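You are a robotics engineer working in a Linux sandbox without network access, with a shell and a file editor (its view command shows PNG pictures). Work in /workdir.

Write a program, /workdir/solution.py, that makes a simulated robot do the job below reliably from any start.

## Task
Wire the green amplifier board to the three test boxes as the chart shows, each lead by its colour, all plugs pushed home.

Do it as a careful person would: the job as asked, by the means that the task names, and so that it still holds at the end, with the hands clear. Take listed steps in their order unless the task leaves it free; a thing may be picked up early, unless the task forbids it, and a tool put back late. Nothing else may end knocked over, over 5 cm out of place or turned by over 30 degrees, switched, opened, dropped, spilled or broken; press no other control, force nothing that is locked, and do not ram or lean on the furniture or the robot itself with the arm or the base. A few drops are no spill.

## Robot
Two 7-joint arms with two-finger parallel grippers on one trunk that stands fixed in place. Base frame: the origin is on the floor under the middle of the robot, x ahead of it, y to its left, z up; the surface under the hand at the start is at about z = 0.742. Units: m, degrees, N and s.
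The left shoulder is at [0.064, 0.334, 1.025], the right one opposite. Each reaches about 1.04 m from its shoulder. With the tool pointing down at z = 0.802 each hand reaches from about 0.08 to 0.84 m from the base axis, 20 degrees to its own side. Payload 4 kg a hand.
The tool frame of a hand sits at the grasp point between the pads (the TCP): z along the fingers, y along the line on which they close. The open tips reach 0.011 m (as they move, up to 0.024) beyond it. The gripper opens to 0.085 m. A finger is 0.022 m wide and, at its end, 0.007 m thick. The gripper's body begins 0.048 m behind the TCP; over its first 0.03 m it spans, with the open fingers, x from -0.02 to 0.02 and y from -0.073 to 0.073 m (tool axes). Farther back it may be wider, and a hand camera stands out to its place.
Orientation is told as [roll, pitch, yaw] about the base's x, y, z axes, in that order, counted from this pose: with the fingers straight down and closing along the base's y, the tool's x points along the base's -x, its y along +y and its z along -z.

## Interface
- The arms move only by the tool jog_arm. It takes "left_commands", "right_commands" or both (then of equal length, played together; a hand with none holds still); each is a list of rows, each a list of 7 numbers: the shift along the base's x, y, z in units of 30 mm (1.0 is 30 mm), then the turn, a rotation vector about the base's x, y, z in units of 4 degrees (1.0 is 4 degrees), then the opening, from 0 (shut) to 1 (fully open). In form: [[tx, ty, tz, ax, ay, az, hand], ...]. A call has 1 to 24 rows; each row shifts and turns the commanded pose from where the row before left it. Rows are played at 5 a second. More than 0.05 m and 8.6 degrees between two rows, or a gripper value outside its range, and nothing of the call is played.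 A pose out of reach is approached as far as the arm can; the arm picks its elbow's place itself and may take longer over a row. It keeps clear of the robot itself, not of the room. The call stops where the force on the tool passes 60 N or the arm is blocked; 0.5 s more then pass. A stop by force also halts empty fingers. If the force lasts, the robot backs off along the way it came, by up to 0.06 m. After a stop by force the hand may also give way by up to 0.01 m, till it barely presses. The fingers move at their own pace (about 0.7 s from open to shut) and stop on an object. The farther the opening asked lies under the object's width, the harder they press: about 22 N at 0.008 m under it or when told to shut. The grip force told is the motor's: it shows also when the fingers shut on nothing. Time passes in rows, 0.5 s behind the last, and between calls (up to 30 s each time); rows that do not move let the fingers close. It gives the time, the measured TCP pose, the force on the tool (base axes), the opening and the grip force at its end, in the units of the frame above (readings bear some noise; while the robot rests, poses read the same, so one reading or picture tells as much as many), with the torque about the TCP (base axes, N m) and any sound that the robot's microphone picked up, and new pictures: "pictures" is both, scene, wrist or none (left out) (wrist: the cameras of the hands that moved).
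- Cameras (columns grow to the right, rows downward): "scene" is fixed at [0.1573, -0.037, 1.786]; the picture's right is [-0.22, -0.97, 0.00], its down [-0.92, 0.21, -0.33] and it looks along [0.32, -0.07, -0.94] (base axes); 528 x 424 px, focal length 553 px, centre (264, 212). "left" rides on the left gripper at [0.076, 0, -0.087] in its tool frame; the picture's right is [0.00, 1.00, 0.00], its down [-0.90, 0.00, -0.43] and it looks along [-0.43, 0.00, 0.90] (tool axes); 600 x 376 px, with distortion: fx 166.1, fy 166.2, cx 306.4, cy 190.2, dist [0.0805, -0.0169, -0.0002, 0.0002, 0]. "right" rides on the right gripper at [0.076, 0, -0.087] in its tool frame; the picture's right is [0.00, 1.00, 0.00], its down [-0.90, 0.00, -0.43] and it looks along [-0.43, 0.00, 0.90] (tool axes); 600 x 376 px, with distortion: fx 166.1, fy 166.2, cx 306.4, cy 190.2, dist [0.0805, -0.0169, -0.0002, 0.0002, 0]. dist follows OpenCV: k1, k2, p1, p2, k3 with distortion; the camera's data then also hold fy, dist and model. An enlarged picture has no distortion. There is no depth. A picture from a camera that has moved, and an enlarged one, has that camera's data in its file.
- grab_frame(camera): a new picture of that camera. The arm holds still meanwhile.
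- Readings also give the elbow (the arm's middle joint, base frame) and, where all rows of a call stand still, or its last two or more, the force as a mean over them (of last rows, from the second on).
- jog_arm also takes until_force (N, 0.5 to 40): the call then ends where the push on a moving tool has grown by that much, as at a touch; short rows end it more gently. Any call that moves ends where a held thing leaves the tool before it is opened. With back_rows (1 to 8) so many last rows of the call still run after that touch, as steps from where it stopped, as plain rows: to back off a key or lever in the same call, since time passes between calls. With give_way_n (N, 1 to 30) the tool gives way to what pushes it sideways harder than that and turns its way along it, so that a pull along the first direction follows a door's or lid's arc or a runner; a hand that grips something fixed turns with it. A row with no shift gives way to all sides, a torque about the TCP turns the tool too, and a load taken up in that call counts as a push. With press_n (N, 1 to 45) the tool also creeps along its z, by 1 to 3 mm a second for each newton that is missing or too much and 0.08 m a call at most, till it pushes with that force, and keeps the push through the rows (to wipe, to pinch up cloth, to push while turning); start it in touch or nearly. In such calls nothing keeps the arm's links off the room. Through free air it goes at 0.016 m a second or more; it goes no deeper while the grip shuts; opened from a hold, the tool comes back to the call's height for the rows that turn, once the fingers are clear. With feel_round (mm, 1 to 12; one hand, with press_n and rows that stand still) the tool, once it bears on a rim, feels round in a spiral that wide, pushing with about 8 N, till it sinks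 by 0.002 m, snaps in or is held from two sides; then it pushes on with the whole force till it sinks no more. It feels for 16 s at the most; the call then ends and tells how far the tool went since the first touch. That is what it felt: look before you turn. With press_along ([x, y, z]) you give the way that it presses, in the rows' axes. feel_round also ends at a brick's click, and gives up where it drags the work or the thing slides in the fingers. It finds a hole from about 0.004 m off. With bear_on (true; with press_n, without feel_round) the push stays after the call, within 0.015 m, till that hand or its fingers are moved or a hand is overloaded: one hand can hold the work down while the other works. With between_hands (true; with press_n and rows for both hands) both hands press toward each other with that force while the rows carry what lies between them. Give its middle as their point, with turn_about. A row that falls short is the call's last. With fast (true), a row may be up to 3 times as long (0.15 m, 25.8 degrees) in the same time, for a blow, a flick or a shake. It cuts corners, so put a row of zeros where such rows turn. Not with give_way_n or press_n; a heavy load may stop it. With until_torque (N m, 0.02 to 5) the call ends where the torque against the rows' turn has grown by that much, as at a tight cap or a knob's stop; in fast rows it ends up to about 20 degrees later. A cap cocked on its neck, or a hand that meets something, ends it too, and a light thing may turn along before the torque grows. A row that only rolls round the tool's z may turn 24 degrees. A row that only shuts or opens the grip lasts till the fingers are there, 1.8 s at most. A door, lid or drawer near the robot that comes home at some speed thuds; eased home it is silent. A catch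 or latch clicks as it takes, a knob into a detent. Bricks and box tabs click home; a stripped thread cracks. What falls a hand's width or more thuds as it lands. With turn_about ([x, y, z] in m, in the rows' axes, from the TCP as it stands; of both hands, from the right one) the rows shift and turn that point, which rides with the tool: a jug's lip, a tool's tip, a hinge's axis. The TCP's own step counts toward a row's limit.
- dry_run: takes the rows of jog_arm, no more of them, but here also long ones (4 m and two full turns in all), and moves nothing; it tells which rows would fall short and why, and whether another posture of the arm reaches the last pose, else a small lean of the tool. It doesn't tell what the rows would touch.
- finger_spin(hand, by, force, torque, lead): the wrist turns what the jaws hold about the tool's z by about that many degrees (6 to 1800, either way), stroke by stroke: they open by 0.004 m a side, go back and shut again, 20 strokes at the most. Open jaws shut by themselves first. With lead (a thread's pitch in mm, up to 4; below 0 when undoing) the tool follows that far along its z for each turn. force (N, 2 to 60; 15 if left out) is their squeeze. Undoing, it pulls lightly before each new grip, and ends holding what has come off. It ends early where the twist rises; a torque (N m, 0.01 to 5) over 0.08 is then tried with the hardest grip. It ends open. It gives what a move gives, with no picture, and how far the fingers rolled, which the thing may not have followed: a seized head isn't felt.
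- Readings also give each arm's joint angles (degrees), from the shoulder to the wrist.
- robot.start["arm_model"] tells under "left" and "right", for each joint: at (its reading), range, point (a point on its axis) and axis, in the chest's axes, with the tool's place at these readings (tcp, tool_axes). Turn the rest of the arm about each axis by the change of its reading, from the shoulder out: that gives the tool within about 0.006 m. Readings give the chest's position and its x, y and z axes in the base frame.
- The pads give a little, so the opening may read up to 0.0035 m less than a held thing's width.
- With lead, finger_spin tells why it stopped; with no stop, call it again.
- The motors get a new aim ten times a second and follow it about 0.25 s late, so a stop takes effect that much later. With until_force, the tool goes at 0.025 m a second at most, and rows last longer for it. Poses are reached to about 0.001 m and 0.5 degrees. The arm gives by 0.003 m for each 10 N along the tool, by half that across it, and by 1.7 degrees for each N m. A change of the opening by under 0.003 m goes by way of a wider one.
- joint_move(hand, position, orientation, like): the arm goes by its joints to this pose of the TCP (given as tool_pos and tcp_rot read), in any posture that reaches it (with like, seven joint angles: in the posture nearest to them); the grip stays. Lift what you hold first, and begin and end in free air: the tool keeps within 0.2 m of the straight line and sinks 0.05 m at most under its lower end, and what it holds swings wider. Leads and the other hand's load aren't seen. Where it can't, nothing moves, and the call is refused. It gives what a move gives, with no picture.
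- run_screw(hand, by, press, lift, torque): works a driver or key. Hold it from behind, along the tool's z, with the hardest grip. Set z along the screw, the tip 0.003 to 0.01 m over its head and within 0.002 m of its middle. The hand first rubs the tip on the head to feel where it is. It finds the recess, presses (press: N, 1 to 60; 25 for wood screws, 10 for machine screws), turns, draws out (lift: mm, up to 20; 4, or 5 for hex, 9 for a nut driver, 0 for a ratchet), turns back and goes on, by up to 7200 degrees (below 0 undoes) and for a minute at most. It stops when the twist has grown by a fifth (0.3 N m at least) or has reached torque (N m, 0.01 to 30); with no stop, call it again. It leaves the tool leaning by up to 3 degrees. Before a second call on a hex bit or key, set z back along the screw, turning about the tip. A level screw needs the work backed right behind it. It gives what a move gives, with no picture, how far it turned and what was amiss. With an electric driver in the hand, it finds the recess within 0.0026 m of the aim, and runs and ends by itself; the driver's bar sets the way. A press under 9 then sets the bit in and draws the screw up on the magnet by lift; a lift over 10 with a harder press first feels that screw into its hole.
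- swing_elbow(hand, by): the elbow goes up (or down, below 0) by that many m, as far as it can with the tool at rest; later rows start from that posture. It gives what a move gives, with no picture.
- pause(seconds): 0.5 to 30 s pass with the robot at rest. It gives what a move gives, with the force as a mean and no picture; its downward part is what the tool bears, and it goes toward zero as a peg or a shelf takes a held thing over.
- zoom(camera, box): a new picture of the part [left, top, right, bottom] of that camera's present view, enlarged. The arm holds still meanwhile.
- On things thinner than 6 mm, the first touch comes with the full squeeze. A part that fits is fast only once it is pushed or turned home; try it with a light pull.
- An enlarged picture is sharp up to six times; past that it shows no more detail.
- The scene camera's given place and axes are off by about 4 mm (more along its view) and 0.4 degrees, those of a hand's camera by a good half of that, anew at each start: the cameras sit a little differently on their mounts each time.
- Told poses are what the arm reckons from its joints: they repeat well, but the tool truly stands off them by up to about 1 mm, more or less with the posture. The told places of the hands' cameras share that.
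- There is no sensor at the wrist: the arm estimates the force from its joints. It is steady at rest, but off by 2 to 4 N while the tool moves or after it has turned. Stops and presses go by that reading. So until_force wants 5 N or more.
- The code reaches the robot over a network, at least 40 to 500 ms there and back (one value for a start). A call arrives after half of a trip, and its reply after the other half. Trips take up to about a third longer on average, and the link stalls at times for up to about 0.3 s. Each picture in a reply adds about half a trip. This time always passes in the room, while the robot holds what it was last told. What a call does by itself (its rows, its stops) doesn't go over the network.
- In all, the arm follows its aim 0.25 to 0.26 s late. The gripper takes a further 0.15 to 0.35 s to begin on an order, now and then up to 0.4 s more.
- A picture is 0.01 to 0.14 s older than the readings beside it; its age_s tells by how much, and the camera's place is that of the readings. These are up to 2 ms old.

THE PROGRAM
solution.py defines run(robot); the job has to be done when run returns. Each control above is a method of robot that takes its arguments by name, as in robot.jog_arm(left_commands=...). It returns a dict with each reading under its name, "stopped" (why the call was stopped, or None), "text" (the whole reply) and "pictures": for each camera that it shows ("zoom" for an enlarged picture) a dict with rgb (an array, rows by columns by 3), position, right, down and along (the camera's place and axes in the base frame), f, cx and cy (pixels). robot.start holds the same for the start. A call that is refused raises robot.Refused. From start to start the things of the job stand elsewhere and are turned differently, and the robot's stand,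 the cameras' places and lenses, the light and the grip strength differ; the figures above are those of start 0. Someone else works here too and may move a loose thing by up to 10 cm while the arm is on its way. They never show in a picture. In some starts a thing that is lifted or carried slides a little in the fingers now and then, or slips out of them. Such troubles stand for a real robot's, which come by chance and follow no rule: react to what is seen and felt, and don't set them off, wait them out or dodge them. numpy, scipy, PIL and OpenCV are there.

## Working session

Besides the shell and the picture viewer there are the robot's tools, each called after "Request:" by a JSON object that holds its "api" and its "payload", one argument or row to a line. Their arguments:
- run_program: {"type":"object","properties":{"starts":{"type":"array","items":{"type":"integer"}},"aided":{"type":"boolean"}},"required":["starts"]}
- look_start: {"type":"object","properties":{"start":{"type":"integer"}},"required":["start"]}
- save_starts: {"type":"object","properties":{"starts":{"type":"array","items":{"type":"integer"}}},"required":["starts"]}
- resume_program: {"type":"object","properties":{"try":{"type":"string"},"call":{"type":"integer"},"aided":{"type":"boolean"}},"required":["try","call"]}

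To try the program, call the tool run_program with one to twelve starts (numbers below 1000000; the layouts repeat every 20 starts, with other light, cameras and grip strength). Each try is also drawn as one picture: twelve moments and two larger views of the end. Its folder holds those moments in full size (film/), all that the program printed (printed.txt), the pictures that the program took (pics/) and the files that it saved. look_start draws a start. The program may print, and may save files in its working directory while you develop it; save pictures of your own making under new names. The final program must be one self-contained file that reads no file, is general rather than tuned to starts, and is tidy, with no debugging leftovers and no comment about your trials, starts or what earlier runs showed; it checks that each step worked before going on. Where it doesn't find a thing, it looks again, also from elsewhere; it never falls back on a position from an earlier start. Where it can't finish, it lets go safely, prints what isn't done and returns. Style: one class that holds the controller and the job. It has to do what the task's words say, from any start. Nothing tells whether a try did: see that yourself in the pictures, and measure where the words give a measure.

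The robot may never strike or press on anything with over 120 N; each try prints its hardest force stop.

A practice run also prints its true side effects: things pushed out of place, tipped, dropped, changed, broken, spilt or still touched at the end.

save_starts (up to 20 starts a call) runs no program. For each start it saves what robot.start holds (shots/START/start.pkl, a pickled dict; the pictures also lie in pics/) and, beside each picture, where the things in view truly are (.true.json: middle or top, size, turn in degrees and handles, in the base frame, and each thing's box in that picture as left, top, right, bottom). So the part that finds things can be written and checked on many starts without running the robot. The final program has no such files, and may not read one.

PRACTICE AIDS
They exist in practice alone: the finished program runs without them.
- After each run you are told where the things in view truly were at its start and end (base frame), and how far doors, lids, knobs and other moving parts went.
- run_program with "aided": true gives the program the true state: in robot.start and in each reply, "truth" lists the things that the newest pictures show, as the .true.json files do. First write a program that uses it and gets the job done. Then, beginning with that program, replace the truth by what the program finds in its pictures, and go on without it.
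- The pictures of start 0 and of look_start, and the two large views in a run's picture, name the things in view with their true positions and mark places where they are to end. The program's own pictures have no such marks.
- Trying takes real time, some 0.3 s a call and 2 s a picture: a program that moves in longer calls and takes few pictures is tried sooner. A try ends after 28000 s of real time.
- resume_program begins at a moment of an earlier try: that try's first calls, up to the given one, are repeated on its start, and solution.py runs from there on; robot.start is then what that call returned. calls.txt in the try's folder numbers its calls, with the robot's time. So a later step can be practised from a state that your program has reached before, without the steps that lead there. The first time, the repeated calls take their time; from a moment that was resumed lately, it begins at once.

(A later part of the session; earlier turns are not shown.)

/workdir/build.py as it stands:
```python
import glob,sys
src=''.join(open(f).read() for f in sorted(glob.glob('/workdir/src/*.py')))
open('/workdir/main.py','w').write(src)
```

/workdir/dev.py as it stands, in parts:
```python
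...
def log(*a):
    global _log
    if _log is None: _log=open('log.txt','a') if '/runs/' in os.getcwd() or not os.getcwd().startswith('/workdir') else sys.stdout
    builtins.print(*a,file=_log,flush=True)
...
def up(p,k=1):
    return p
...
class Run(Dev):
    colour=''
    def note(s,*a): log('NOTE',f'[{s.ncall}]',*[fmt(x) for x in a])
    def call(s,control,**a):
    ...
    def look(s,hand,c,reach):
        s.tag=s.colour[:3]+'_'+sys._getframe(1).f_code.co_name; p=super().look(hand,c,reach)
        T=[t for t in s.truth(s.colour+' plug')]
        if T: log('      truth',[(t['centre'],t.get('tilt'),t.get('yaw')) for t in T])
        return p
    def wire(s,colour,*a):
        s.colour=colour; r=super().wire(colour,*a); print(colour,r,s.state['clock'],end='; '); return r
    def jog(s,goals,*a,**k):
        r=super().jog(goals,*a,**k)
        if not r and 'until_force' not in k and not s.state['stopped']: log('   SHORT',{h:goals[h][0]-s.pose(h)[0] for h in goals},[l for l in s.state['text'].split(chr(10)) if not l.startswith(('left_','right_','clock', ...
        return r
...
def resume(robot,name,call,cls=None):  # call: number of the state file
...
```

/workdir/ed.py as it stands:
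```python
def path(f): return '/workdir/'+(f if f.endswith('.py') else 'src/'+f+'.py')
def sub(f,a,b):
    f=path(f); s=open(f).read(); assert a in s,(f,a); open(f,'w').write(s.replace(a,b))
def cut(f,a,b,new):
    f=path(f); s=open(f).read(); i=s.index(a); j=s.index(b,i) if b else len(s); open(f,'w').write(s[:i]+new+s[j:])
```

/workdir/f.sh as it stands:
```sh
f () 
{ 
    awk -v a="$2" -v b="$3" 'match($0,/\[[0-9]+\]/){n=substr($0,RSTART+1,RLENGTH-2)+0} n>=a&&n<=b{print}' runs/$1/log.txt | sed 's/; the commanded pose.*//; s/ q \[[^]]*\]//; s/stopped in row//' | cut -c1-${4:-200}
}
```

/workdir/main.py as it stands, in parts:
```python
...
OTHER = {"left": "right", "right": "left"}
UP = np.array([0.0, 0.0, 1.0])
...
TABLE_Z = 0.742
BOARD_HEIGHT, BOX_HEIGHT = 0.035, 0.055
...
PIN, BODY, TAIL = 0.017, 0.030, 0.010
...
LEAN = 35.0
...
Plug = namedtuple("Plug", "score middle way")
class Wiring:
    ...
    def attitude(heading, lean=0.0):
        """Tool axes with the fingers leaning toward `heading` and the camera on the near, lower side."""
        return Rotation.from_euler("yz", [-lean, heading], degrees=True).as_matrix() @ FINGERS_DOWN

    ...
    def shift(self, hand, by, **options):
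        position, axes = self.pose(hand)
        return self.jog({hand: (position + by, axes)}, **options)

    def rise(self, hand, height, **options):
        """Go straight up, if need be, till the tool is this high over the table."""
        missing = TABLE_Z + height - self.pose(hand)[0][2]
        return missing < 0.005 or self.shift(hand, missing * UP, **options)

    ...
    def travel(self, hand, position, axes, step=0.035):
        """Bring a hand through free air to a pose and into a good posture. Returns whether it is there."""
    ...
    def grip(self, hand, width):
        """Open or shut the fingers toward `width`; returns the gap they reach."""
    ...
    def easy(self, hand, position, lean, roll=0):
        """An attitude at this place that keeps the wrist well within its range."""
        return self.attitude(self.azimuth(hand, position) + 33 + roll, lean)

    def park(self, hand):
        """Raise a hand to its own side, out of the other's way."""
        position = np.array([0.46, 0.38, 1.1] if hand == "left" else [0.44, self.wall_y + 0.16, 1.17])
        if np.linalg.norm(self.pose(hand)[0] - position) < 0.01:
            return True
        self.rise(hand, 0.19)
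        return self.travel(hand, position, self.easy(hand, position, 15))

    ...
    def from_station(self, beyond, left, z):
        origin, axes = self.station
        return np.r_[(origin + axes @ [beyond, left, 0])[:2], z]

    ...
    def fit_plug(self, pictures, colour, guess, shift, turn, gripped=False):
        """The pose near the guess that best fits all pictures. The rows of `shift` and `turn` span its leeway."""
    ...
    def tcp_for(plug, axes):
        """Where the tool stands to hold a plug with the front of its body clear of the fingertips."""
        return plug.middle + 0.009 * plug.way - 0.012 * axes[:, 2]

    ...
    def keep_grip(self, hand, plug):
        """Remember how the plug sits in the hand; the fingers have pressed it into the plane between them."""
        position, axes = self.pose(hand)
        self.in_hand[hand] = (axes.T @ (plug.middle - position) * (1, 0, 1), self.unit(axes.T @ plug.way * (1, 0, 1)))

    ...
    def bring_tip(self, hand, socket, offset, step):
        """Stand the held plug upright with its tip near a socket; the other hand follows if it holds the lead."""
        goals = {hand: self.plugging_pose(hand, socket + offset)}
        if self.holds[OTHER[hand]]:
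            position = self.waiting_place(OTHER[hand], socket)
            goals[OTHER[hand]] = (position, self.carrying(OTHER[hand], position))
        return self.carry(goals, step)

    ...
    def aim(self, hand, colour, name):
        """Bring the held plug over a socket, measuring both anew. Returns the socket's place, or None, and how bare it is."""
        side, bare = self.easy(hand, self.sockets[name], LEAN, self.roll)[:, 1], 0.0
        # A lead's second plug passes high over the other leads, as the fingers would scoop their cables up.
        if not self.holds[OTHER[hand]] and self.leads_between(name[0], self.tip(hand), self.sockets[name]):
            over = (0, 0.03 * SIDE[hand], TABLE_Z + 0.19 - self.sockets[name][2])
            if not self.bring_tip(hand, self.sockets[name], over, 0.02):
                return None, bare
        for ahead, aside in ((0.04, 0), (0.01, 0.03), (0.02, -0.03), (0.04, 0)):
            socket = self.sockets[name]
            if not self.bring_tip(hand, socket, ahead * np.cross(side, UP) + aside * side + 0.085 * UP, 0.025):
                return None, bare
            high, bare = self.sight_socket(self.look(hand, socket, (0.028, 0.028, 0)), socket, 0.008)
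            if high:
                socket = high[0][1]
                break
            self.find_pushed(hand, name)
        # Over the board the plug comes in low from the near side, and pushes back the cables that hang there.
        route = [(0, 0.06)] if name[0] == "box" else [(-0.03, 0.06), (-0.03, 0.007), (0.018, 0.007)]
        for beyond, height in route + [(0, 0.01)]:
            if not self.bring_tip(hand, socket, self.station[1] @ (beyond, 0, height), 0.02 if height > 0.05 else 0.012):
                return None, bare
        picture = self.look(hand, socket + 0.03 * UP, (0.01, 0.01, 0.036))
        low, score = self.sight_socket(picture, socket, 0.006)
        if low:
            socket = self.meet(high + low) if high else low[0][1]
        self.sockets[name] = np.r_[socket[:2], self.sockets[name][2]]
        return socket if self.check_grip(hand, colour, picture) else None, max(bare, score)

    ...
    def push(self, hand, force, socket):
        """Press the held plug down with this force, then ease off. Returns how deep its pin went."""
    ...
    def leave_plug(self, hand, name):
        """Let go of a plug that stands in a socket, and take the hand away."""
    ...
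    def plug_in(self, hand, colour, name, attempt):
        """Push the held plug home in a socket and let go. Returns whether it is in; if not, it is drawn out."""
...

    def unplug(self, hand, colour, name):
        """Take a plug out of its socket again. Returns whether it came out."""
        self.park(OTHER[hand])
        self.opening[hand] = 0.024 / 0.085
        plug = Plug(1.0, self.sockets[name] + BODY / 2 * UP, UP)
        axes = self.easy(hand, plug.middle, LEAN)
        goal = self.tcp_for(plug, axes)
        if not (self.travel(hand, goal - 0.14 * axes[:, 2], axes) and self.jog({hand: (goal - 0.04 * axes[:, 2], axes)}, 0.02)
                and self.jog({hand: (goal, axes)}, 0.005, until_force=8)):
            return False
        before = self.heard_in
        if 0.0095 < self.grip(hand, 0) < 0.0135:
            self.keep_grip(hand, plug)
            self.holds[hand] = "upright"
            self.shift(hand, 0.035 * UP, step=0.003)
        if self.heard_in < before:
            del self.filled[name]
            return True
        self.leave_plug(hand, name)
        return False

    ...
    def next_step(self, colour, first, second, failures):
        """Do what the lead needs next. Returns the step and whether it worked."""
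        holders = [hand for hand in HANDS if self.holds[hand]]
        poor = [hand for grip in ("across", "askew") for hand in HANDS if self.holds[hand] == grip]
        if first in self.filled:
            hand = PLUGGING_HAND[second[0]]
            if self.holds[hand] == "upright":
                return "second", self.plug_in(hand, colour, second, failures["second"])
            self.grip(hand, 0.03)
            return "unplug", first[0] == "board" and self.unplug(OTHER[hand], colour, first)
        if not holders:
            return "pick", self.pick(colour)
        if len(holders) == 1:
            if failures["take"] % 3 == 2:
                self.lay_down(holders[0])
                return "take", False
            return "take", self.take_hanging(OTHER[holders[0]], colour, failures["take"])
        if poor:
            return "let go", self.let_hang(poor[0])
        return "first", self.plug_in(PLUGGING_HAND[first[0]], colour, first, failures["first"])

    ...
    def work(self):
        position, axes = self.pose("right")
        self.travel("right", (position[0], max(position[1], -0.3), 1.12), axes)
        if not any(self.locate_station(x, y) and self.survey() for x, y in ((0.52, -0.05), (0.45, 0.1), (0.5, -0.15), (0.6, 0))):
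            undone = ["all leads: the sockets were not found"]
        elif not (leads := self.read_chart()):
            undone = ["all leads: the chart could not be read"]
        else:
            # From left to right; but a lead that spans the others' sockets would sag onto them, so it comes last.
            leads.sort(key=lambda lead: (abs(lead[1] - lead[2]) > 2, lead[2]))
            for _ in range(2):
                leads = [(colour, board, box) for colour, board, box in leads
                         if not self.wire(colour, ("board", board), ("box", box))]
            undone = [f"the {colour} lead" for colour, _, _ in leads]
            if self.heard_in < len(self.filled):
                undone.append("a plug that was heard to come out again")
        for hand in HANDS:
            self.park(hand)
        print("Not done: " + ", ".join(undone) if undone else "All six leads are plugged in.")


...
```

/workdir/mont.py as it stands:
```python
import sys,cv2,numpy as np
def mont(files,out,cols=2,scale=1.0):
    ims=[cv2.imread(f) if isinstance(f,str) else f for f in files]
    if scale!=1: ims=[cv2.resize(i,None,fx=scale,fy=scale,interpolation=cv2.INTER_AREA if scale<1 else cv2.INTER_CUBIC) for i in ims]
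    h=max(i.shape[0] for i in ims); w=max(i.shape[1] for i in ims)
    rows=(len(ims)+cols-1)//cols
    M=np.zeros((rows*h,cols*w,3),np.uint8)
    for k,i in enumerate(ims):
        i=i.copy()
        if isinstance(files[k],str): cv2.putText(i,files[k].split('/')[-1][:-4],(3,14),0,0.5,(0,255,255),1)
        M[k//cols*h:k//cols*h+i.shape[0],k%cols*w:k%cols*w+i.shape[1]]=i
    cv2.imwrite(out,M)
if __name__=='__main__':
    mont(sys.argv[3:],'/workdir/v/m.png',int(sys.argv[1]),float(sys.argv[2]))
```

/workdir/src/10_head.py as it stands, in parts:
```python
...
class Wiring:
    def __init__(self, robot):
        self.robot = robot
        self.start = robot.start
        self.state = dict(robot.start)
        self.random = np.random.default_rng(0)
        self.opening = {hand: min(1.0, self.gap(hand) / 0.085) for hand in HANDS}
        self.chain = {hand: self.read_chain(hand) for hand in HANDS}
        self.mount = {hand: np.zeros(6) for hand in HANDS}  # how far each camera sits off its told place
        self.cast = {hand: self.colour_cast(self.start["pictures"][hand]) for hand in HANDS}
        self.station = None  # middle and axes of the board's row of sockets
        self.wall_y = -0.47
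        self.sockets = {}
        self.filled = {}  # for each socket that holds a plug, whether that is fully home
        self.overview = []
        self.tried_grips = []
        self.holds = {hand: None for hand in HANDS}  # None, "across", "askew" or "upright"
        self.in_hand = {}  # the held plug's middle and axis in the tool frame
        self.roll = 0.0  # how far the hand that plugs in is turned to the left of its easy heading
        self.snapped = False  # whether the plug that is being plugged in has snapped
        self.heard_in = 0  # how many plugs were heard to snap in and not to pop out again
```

Request:
{"api": "resume_program", "payload": {
  "try": "028_start78",
  "call": 547
}}

```text
start 78: the program ran to its end; ended at 1167 s after 3 calls; force stops 0; side effects: rig black lead a is still touched; rig green lead is still touched; picture: runs/034_start78/film.png
truly, at the start (base frame, m): red test lead middle [0.58, -0.281, 0.744]; red plug middle [0.505, -0.222, 0.747], turned 63.0 degrees; red plug middle [0.489, -0.254, 0.747], turned 63.0 degrees; black test lead middle [0.616, 0.224, 0.744]; black plug middle [0.52, 0.214, 0.747], turned 106.0 degrees; black plug middle [0.53, 0.18, 0.747], turned 106.0 degrees; yellow test lead middle [0.74, -0.275, 0.744]; yellow plug middle [0.646, -0.298, 0.747], turned 115.0 degrees; yellow plug middle [0.662, -0.331, 0.747], turned 115.0 degrees; green test lead middle [0.594, 0.038, 0.744]; green plug middle [0.509, 0.084, 0.747], turned 72.0 degrees; green plug middle [0.498, 0.049, 0.747], turned 72.0 degrees; blue test lead middle [0.789, 0.16, 0.744]; blue plug middle [0.707, 0.21, 0.747], turned 69.0 degrees; blue plug middle [0.694, 0.177, 0.747], turned 69.0 degrees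; white test lead middle [0.678, -0.372, 0.744]
truly, at the end (base frame, m): red test lead middle [0.674, 0.06, 0.837]; red plug middle [0.621, -0.012, 0.789], turned -176.0 degrees; red plug middle [0.728, 0.044, 0.809], turned 128.0 degrees; black test lead middle [0.699, -0.038, 0.838]; black plug middle [0.729, 0.008, 0.832], turned 54.0 degrees; black plug middle [0.635, -0.124, 0.797], turned 120.0 degrees; yellow test lead middle [0.693, 0.014, 0.844]; yellow plug middle [0.616, 0.026, 0.789], turned -163.0 degrees; yellow plug middle [0.72, -0.051, 0.809], turned 152.0 degrees; green test lead middle [0.693, -0.032, 0.832]; green plug middle [0.625, -0.05, 0.789], turned 100.0 degrees; green plug middle [0.72, -0.089, 0.809], turned 59.0 degrees; blue test lead middle [0.701, -0.114, 0.825]; blue plug middle [0.72, -0.143, 0.809], turned 90.0 degrees; blue plug middle [0.63, -0.087, 0.789], turned 76.0 degrees; white test lead middle [0.692, -0.129, 0.84]
```

```bash
cd /workdir && PYTHONPATH=. python3 - <<'E'
from ed import *
sub('10_head','''        self.roll = 0.0  #''','''        self.span = 0.0  # how far apart the sockets of the lead in hand are
        self.roll = 0.0  #''')
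sub('80_plug','''            socket = self.sockets[name]
            if not self.bring_tip(hand, socket, ahead * np.cross''','''            socket, ahead = self.sockets[name], min(ahead, 0.16 - self.span)  # any farther, the lead would be taut
            if not self.bring_tip(hand, socket, ahead * np.cross''')
sub('90_job','''        self.tried_grips = []
        for _ in range(50):''','''        self.tried_grips = []
        self.span = np.linalg.norm((self.sockets[board] - self.sockets[box])[:2])
        for _ in range(50):''')
E
python3 build.py
cat > solution.py <<'E'
import sys; sys.path.insert(0,'/workdir')
from dev import *
def run(robot):
    w=resume(robot,'028_start78',547); h='right'; w.colour='black'; s=w.sockets['box',1]
    w.span=np.linalg.norm((w.sockets['board',4]-s)[:2]); log(w.span)
    w.rise(h,0.125,step=0.005)
    for a in (1,2,3):
        if w.plug_in(h,'black',('box',1),a): break
E
for r in runs/028*; do grep -A8 ">> plug_in \[right black \[box 1\] 0" $r/log.txt | grep -B1 "pic" | head -1 | sed 's/.* F //; s/gap.*//' | tr '\n' ' '; done
```

```text
[-2.9, -2.2, -2.4]  [-2.9, -1.8, -2.6]  [0.5, -1.6, -0.9]  [-0.4, 0.6, 1.3]  [-1.1, -2.4, -1.3]  [-2.4, -3.7, -2.3]  [-1.1, -1.4, -1.9]  [-2.3, -0.8, -0.9]  [-4.7, -9.1, -2.9]  [0.1, -2.2, 1.0]  [-2.9, -2.7, -0.7]  
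```

Request:
{"api": "resume_program", "payload": {
  "try": "028_start78",
  "call": 547
}}

```text
start 78: the program ran to its end; ended at 1215 s after 28 calls; force stops 0; side effects: none; picture: runs/035_start78/film.png
truly, at the start (base frame, m): red test lead middle [0.58, -0.281, 0.744]; red plug middle [0.505, -0.222, 0.747], turned 63.0 degrees; red plug middle [0.489, -0.254, 0.747], turned 63.0 degrees; black test lead middle [0.616, 0.224, 0.744]; black plug middle [0.52, 0.214, 0.747], turned 106.0 degrees; black plug middle [0.53, 0.18, 0.747], turned 106.0 degrees; yellow test lead middle [0.74, -0.275, 0.744]; yellow plug middle [0.646, -0.298, 0.747], turned 115.0 degrees; yellow plug middle [0.662, -0.331, 0.747], turned 115.0 degrees; green test lead middle [0.594, 0.038, 0.744]; green plug middle [0.509, 0.084, 0.747], turned 72.0 degrees; green plug middle [0.498, 0.049, 0.747], turned 72.0 degrees; blue test lead middle [0.789, 0.16, 0.744]; blue plug middle [0.707, 0.21, 0.747], turned 69.0 degrees; blue plug middle [0.694, 0.177, 0.747], turned 69.0 degrees; white test lead middle [0.678, -0.372, 0.744]
truly, at the end (base frame, m): red test lead middle [0.674, 0.06, 0.835]; red plug middle [0.621, -0.012, 0.789], turned -176.0 degrees; red plug middle [0.728, 0.044, 0.809], turned 129.0 degrees; black test lead middle [0.694, -0.039, 0.827]; black plug middle [0.728, 0.006, 0.809], turned 44.0 degrees; black plug middle [0.634, -0.124, 0.797], turned 121.0 degrees; yellow test lead middle [0.697, 0.011, 0.85]; yellow plug middle [0.616, 0.026, 0.789], turned -163.0 degrees; yellow plug middle [0.72, -0.051, 0.809], turned 152.0 degrees; green test lead middle [0.693, -0.034, 0.831]; green plug middle [0.625, -0.05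, 0.789], turned 100.0 degrees; green plug middle [0.72, -0.089, 0.809], turned 59.0 degrees; blue test lead middle [0.701, -0.114, 0.825]; blue plug middle [0.72, -0.143, 0.809], turned 90.0 degrees; blue plug middle [0.63, -0.087, 0.789], turned 76.0 degrees; white test lead middle [0.692, -0.129, 0.84]
```

```bash
cd /workdir; . ./f.sh; f 035_start78 0 700 130 | grep -v "jog_arm"; python3 mont.py 4 0.8 runs/035*/p*.png
```

```text
0.16197582220178708
>> plug_in [right black [box 1] 1] [548]
NOTE [548] roll -10
  [550] pic p112_bla_aim right
NOTE [550] ring [-0.4665 -0.577   0.    ] 0.8414
  [553] pic p113_bla_aim right
NOTE [553] ring [ 0.1474 -0.2362  0.    ] 0.7079
NOTE [553] grip right 0.2702 [0.0082 0.0002 0.0214] [-0.586  -0.0131 -0.8102] 35.8779 0.0112 was 0.3246 0.2702
  [563] pic p114_bla_grip_is_fit right
NOTE [563] grip right 0.3870 [ 0.0073 -0.0007  0.0207] [-0.5819 -0.0052 -0.8133] 35.5827 0.0101 was 0.4066 0.3870
NOTE [566] depth 0.0054
   HEARD snap
NOTE [567] pressed 21 0.0165 True
  [571] pic p115_bla_stands_proud right
NOTE [571] stands 0.2597 [ 0.0001 -0.0001  0.0004]
<< plug_in True cpu 6.4
```

View /workdir/v/m.png

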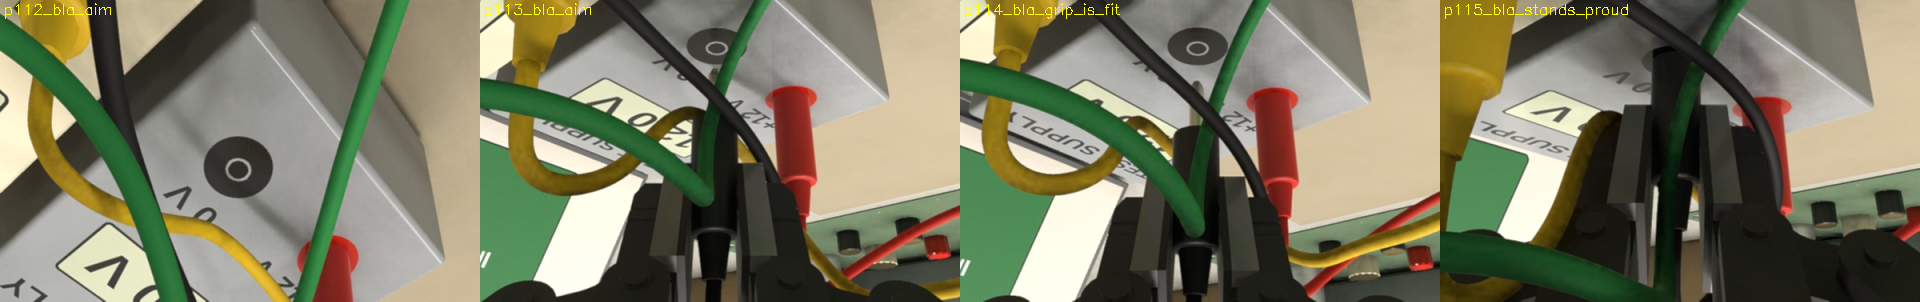

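```bash
cd /workdir && PYTHONPATH=. python3 - <<'E'
from ed import *
cut('80_plug','    def unplug(self','    def note(','''    def take_standing(self, hand, plug):
        """Grip a plug that stands in a socket. Returns whether the hand has it."""
        self.park(OTHER[hand])
        self.opening[hand] = 0.024 / 0.085
        axes = self.easy(hand, plug.middle, LEAN)
        goal = self.tcp_for(plug, axes)
        if (self.travel(hand, goal - 0.14 * axes[:, 2], axes) and self.jog({hand: (goal - 0.04 * axes[:, 2], axes)}, 0.02)
                and self.jog({hand: (goal, axes)}, 0.005, until_force=8) and 0.0095 < self.grip(hand, 0) < 0.0135):
            self.keep_grip(hand, plug)
            self.holds[hand] = "upright"
        return bool(self.holds[hand])

    def unplug(self, hand, name):
        """Take a plug out of its socket again. Returns whether it came out."""
        before = self.heard_in
        if self.take_standing(hand, Plug(1.0, self.sockets[name] + BODY / 2 * UP, UP)):
            self.shift(hand, 0.035 * UP, step=0.003)
        if self.heard_in < before:
            del self.filled[name]
            return True
        self.leave_plug(hand, name)
        return False

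    def raised_plugs(self, colours):
        """Look at the board's plugs, {socket: colour}, from two sides. Returns those that stand clearly short of home."""
        middle, pictures, raised = self.from_station(0, 0, TABLE_Z + BOARD_HEIGHT + 0.02), [], {}
        self.park("right")
        for left in (0.06, -0.06):
            if not self.travel("left", self.from_station(-0.08, left, TABLE_Z + 0.16), self.attitude(0, LEAN)):
                return raised
            pictures.append(self.look("left", middle, (0.02, 0.115, 0.03)))
        for name, colour in colours.items():
            home = self.sockets[name] + BODY / 2 * UP
            plug = max((self.fit_plug(pictures, colour, Plug(0, home + proud * UP, UP), np.eye(3) * 0.003, np.eye(3)[:2] * 0.02)
                        for proud in (0, 0.005, 0.01)), key=lambda fit: fit.score)
            self.note("inspected", colour, plug.score, (plug.middle - home) * 1000)
            if plug.score > 0.3 and plug.middle[2] - home[2] > 0.004:
                raised[name] = plug._replace(way=UP)
        return raised

    def reseat(self, colours):
        """Push home the board's plugs that the work on later leads has drawn up. Returns the colours of those that stay up."""
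        raised = self.raised_plugs(colours)
        for name, plug in raised.items():
            if self.take_standing("left", plug):
                self.push("left", 21, self.sockets[name])
            self.leave_plug("left", name)
        return [colours[name] for name in raised and self.raised_plugs(colours)]

''')
sub('90_job','self.unplug(OTHER[hand], colour, first)','self.unplug(OTHER[hand], first)')
sub('90_job','''            for _ in range(2):
                leads = [(colour, board, box) for colour, board, box in leads
                         if not self.wire(colour, ("board", board), ("box", box))]
            undone = [f"the {colour} lead" for colour, _, _ in leads]
''','''            left_over = leads
            for _ in range(2):
                left_over = [(colour, board, box) for colour, board, box in left_over
                             if not self.wire(colour, ("board", board), ("box", box))]
            raised = self.reseat({("board", board): colour for colour, board, _ in leads if self.filled.get(("board", board))})
            undone = [f"the {colour} lead" for colour in raised + [lead[0] for lead in left_over]]
''')
E
python3 build.py
cat > solution.py <<'E'
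import sys; sys.path.insert(0,'/workdir')
from dev import *
def run(robot):
    w=resume(robot,'028_start78',547); h='right'; w.colour='black'; s=w.sockets['box',1]
    w.span=np.linalg.norm((w.sockets['board',4]-s)[:2]); log(w.span)
    w.rise(h,0.125,step=0.005)
    for a in (1,2,3):
        if w.plug_in(h,'black',('box',1),a): break
    print(w.reseat({('board',i):c for i,c in enumerate('yellow red green blue black white'.split())}),w.heard_in)
    w.park('left')
E
```

```text
(no output)
```

Request:
{"api": "resume_program", "payload": {
  "try": "028_start78",
  "call": 547
}}

```text
start 78: the program ran to its end; ended at 1296 s after 57 calls; force stops 0; side effects: none; picture: runs/036_start78/film.png
truly, at the start (base frame, m): red test lead middle [0.58, -0.281, 0.744]; red plug middle [0.505, -0.222, 0.747], turned 63.0 degrees; red plug middle [0.489, -0.254, 0.747], turned 63.0 degrees; black test lead middle [0.616, 0.224, 0.744]; black plug middle [0.52, 0.214, 0.747], turned 106.0 degrees; black plug middle [0.53, 0.18, 0.747], turned 106.0 degrees; yellow test lead middle [0.74, -0.275, 0.744]; yellow plug middle [0.646, -0.298, 0.747], turned 115.0 degrees; yellow plug middle [0.662, -0.331, 0.747], turned 115.0 degrees; green test lead middle [0.594, 0.038, 0.744]; green plug middle [0.509, 0.084, 0.747], turned 72.0 degrees; green plug middle [0.498, 0.049, 0.747], turned 72.0 degrees; blue test lead middle [0.789, 0.16, 0.744]; blue plug middle [0.707, 0.21, 0.747], turned 69.0 degrees; blue plug middle [0.694, 0.177, 0.747], turned 69.0 degrees; white test lead middle [0.678, -0.372, 0.744]
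truly, at the end (base frame, m): red test lead middle [0.675, 0.06, 0.833]; red plug middle [0.621, -0.012, 0.789], turned -176.0 degrees; red plug middle [0.728, 0.044, 0.809], turned 129.0 degrees; black test lead middle [0.693, -0.039, 0.825]; black plug middle [0.728, 0.006, 0.809], turned 45.0 degrees; black plug middle [0.635, -0.125, 0.789], turned 123.0 degrees; yellow test lead middle [0.699, 0.011, 0.839]; yellow plug middle [0.616, 0.026, 0.789], turned -163.0 degrees; yellow plug middle [0.72, -0.051, 0.809], turned 152.0 degrees; green test lead middle [0.693, -0.033, 0.831]; green plug middle [0.625, -0.05, 0.789], turned 100.0 degrees; green plug middle [0.72, -0.089, 0.809], turned 59.0 degrees; blue test lead middle [0.701, -0.114, 0.825]; blue plug middle [0.72, -0.143, 0.809], turned 90.0 degrees; blue plug middle [0.63, -0.087, 0.789], turned 76.0 degrees; white test lead middle [0.692, -0.129, 0.84]
[] 13
```

```bash
cd /workdir; . ./f.sh; f 036_start78 565 700 130 | tail -42; python3 mont.py 2 1.3 runs/036*/p*raised*.png
```

```text
  [579] pic p117_bla_stands_proud right
NOTE [579] stands 0.2075 [-0.      0.      0.0037]
  [580] t1224.4 jog_arm r [0.7239, 0.002, 0.8326] [-0.5, -35.5, 50.5] F [0.1, 1.2, 2.3] gap 0.0244 
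  [581] t1226.0 jog_arm r [0.7067, -0.0186, 0.8714] [-0.4, -35.6, 50.5] F [-1.1, 0.4, 1.5] gap 0.0244 
  [582] t1226.9 jog_arm r [0.7063, -0.0188, 0.9313] [-0.3, -35.3, 50.4] F [-0.3, -0.4, -1.2] gap 0.0244 
  [583] t1231.0 jog_arm r [0.4413, -0.311, 1.1701] [0.1, -15.2, 36.6] F [-0.1, -0.1, -0.3] gap 0.0244 
<< plug_in True cpu 10.8
  [584] t1235.3 jog_arm l [0.577, -0.004, 0.9026] [-0.1, -35.1, 0.0] F [-1.7, 0.4, -2.6] gap 0.0244 
  [585] pic p118_bla_raised_plugs left
  [586] t1236.9 jog_arm l [0.5699, -0.1229, 0.9026] [0.1, -35.0, 0.0] F [-1.0, 1.2, -1.1] gap 0.0244 
  [587] pic p119_bla_raised_plugs left
NOTE [587] inspected yellow 0.4250 [0.2751 0.521  1.5812]
NOTE [587] inspected red 0.4847 [0.6448 0.3046 1.372 ]
NOTE [587] inspected green 0.3725 [ 1.164  -0.1853  1.5756]
NOTE [587] inspected blue 0.4656 [-0.0558 -0.4512  1.7047]
NOTE [587] inspected black 0.4059 [-0.8924  1.0019  9.0955]
NOTE [587] inspected white 0.3852 [-0.6472 -0.3702  1.0395]
  [588] t1252.4 jog_arm l [0.5482, -0.1149, 0.9348] [0.1, -35.1, -5.8] F [-2.2, -0.2, -1.6] gap 0.0244 
  [589] t1254.0 jog_arm l [0.6043, -0.1211, 0.8527] [0.1, -35.1, -5.7] F [-1.9, -0.7, -2.2] gap 0.0244 
  [590] t1256.1 jog_arm l [0.6265, -0.1224, 0.8197] [-0.2, -34.7, -5.5] F [0.7, 0.9, 1.3] gap 0.0244 
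  [591] t1257.3 jog_arm l [0.6265, -0.1239, 0.8202] [-0.4, -34.7, -5.5] F [0.4, -0.7, 1.3] gap 0.012 
  [592] t1259.8 jog_arm l [0.6269, -0.1245, 0.8123] [-0.5, -35.1, -5.4] F [-4.9, 4.2, 21.8] gap 0.012 
   HEARD snap
NOTE [592] pressed 21 0.0157 True
  [593] t1260.6 jog_arm l [0.6269, -0.1246, 0.8123] [-0.4, -35.2, -5.5] F [-0.2, -2.6, 9.4] gap 0.012 
  [594] t1261.3 jog_arm l [0.6269, -0.1246, 0.8123] [-0.3, -35.1, -5.6] F [2.0, -4.3, 4.5] gap 0.012 
  [595] t1263.1 jog_arm l [0.6269, -0.1245, 0.8122] [-0.4, -35.0, -5.6] F [0.9, 1.7, 3.4] gap 0.0244 
  [596] t1264.6 jog_arm l [0.5989, -0.1205, 0.8475] [0.0, -34.9, -5.8] F [0.2, 0.3, 2.2] gap 0.0244 
  [597] t1265.8 jog_arm l [0.5997, -0.1199, 0.9322] [0.0, -34.8, -5.7] F [-0.3, 1.2, 2.7] gap 0.0244 
  [598] t1270.3 jog_arm l [0.4609, 0.3785, 1.0992] [-0.2, -14.9, 39.5] F [0.6, -0.6, 1.8] gap 0.0244 
  [599] t1274.2 jog_arm l [0.5764, -0.0026, 0.903] [0.4, -35.1, 0.0] F [0.9, 0.7, 1.4] gap 0.0244 
  [600] pic p120_bla_raised_plugs left
  [601] t1275.8 jog_arm l [0.5699, -0.1239, 0.9013] [-0.1, -34.9, 0.0] F [1.1, -0.2, 0.4] gap 0.0244 
  [602] pic p121_bla_raised_plugs left
NOTE [602] inspected yellow 0.4572 [0.4324 0.75   0.2846]
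NOTE [602] inspected red 0.5307 [0.4926 0.3309 0.6147]
NOTE [602] inspected green 0.4064 [ 0.7966 -0.1059  0.7628]
NOTE [602] inspected blue 0.5031 [-0.2674 -0.2908  0.9467]
NOTE [602] inspected black 0.4640 [-0.9555  0.3204  0.8128]
NOTE [602] inspected white 0.4440 [-0.7004 -0.1996 -0.4637]
  [603] t1291.7 jog_arm l [0.5701, -0.1257, 0.9323] [-0.2, -35.0, 0.0] F [0.1, 1.9, 1.9] gap 0.0244 
  [604] t1295.6 jog_arm l [0.4593, 0.3812, 1.0998] [-0.3, -14.8, 39.5] F [0.8, -1.8, 1.4] gap 0.0244 
```

View /workdir/v/m.png

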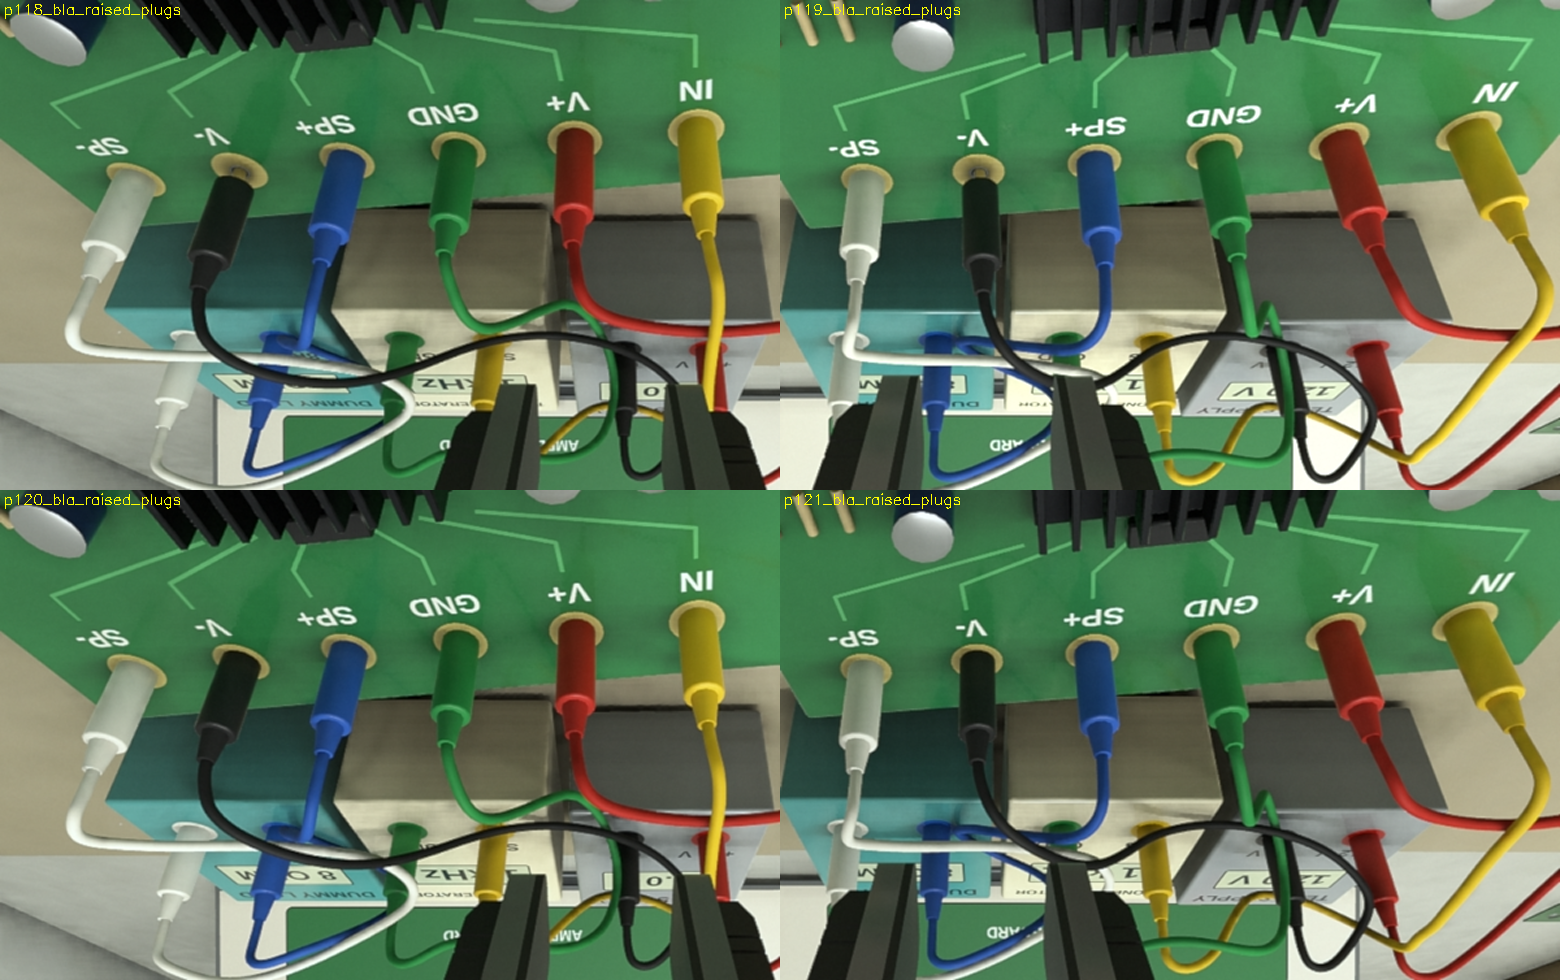

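```bash
cd /workdir && python3 build.py && python3 mkdev.py && wc -l solution.py main.py && head -30 solution.py && cat mkdev.py && cat sm.sh
```

```text
  1531 solution.py
  1451 main.py
  2982 total
from collections import Counter, namedtuple
from itertools import cycle, islice, product

import cv2
import numpy as np
from scipy.optimize import least_squares, linear_sum_assignment
from scipy.spatial.transform import Rotation

HANDS = ("left", "right")
OTHER = {"left": "right", "right": "left"}
UP = np.array([0.0, 0.0, 1.0])
FINGERS_DOWN = np.diag([-1.0, 1.0, -1.0])
DIAGONALS = np.array([(1, 1, 0), (-1, -1, 0), (-1, 1, 0), (1, -1, 0)]) / np.sqrt(2)

# Sizes of the things, m.
TABLE_Z = 0.742
BOARD_HEIGHT, BOX_HEIGHT = 0.035, 0.055
PITCH = 0.038
PIN, BODY, TAIL = 0.017, 0.030, 0.010
PIN_RADIUS, BODY_RADIUS, CABLE_RADIUS = 0.002, 0.00595, 0.0016
PIN_GRIP = -0.0285  # from a plug's middle to where the fingers hold only its pin

# The leads' colours, and how bright their lines on the chart are against its paper (red, green, blue).
COLOURS = ("red", "yellow", "black", "green", "blue", "white")
CHART_INKS = np.array([(0.91, 0.3, 0.29), (0.99, 0.85, 0.28), (0.26, 0.27, 0.28),
                       (0.26, 0.62, 0.37), (0.24, 0.41, 0.8), (1.0, 1.0, 1.0)])

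# How the hands lean while they hold a plug upright, degrees.
LEAN = 35.0
SIDE = {"left": 1.0, "right": -1.0}
import sys,re
m=open('main.py').read(); m=m[:m.index('def run(robot):')]
d=open('dev.py').read(); d=d[:d.index('def resume(')].replace("; sys.path.insert(0,'/workdir')","").replace('from main import *\n','')
d=re.sub(r"class Fake:.*?\ndef L\(f\).*?\n","",d,flags=re.S)
extra=open(sys.argv[1]).read() if len(sys.argv)>1 else ''
open('solution.py','w').write(m+d+'''
class Cap(Exception): pass
class R(Run):
    def next_step(s,*a):
        if s.state['clock']>1900: raise Cap()
        return super().next_step(*a)
'''+extra+'''
def run(robot):
    try: R(robot).work()
    except Cap: print('capped')
''')
for r in runs/$1*; do echo == $r; grep "STEP" $r/log.txt | awk '{w=($5=="let"?$7:$6); if(w!="True") printf "%s%s:%s ", $2,$4,$5}'; echo; echo -n "  stands: "; grep "NOTE.* stands" $r/log.txt | sed 's/[][]/ /g' | awk '{printf "%.2f/%.1f ", $4,$NF*1000}'; echo; echo -n "  heard: "; grep HEARD $r/log.txt | sort | uniq -c | tr -s ' \n' ' '; echo; grep -c REFUSED $r/log.txt; grep "STOP" $r/log.txt | grep -v "grown\|until_force\|touch" | sed 's/.*STOP//' | cut -c1-90 | sort | uniq -c; done
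```

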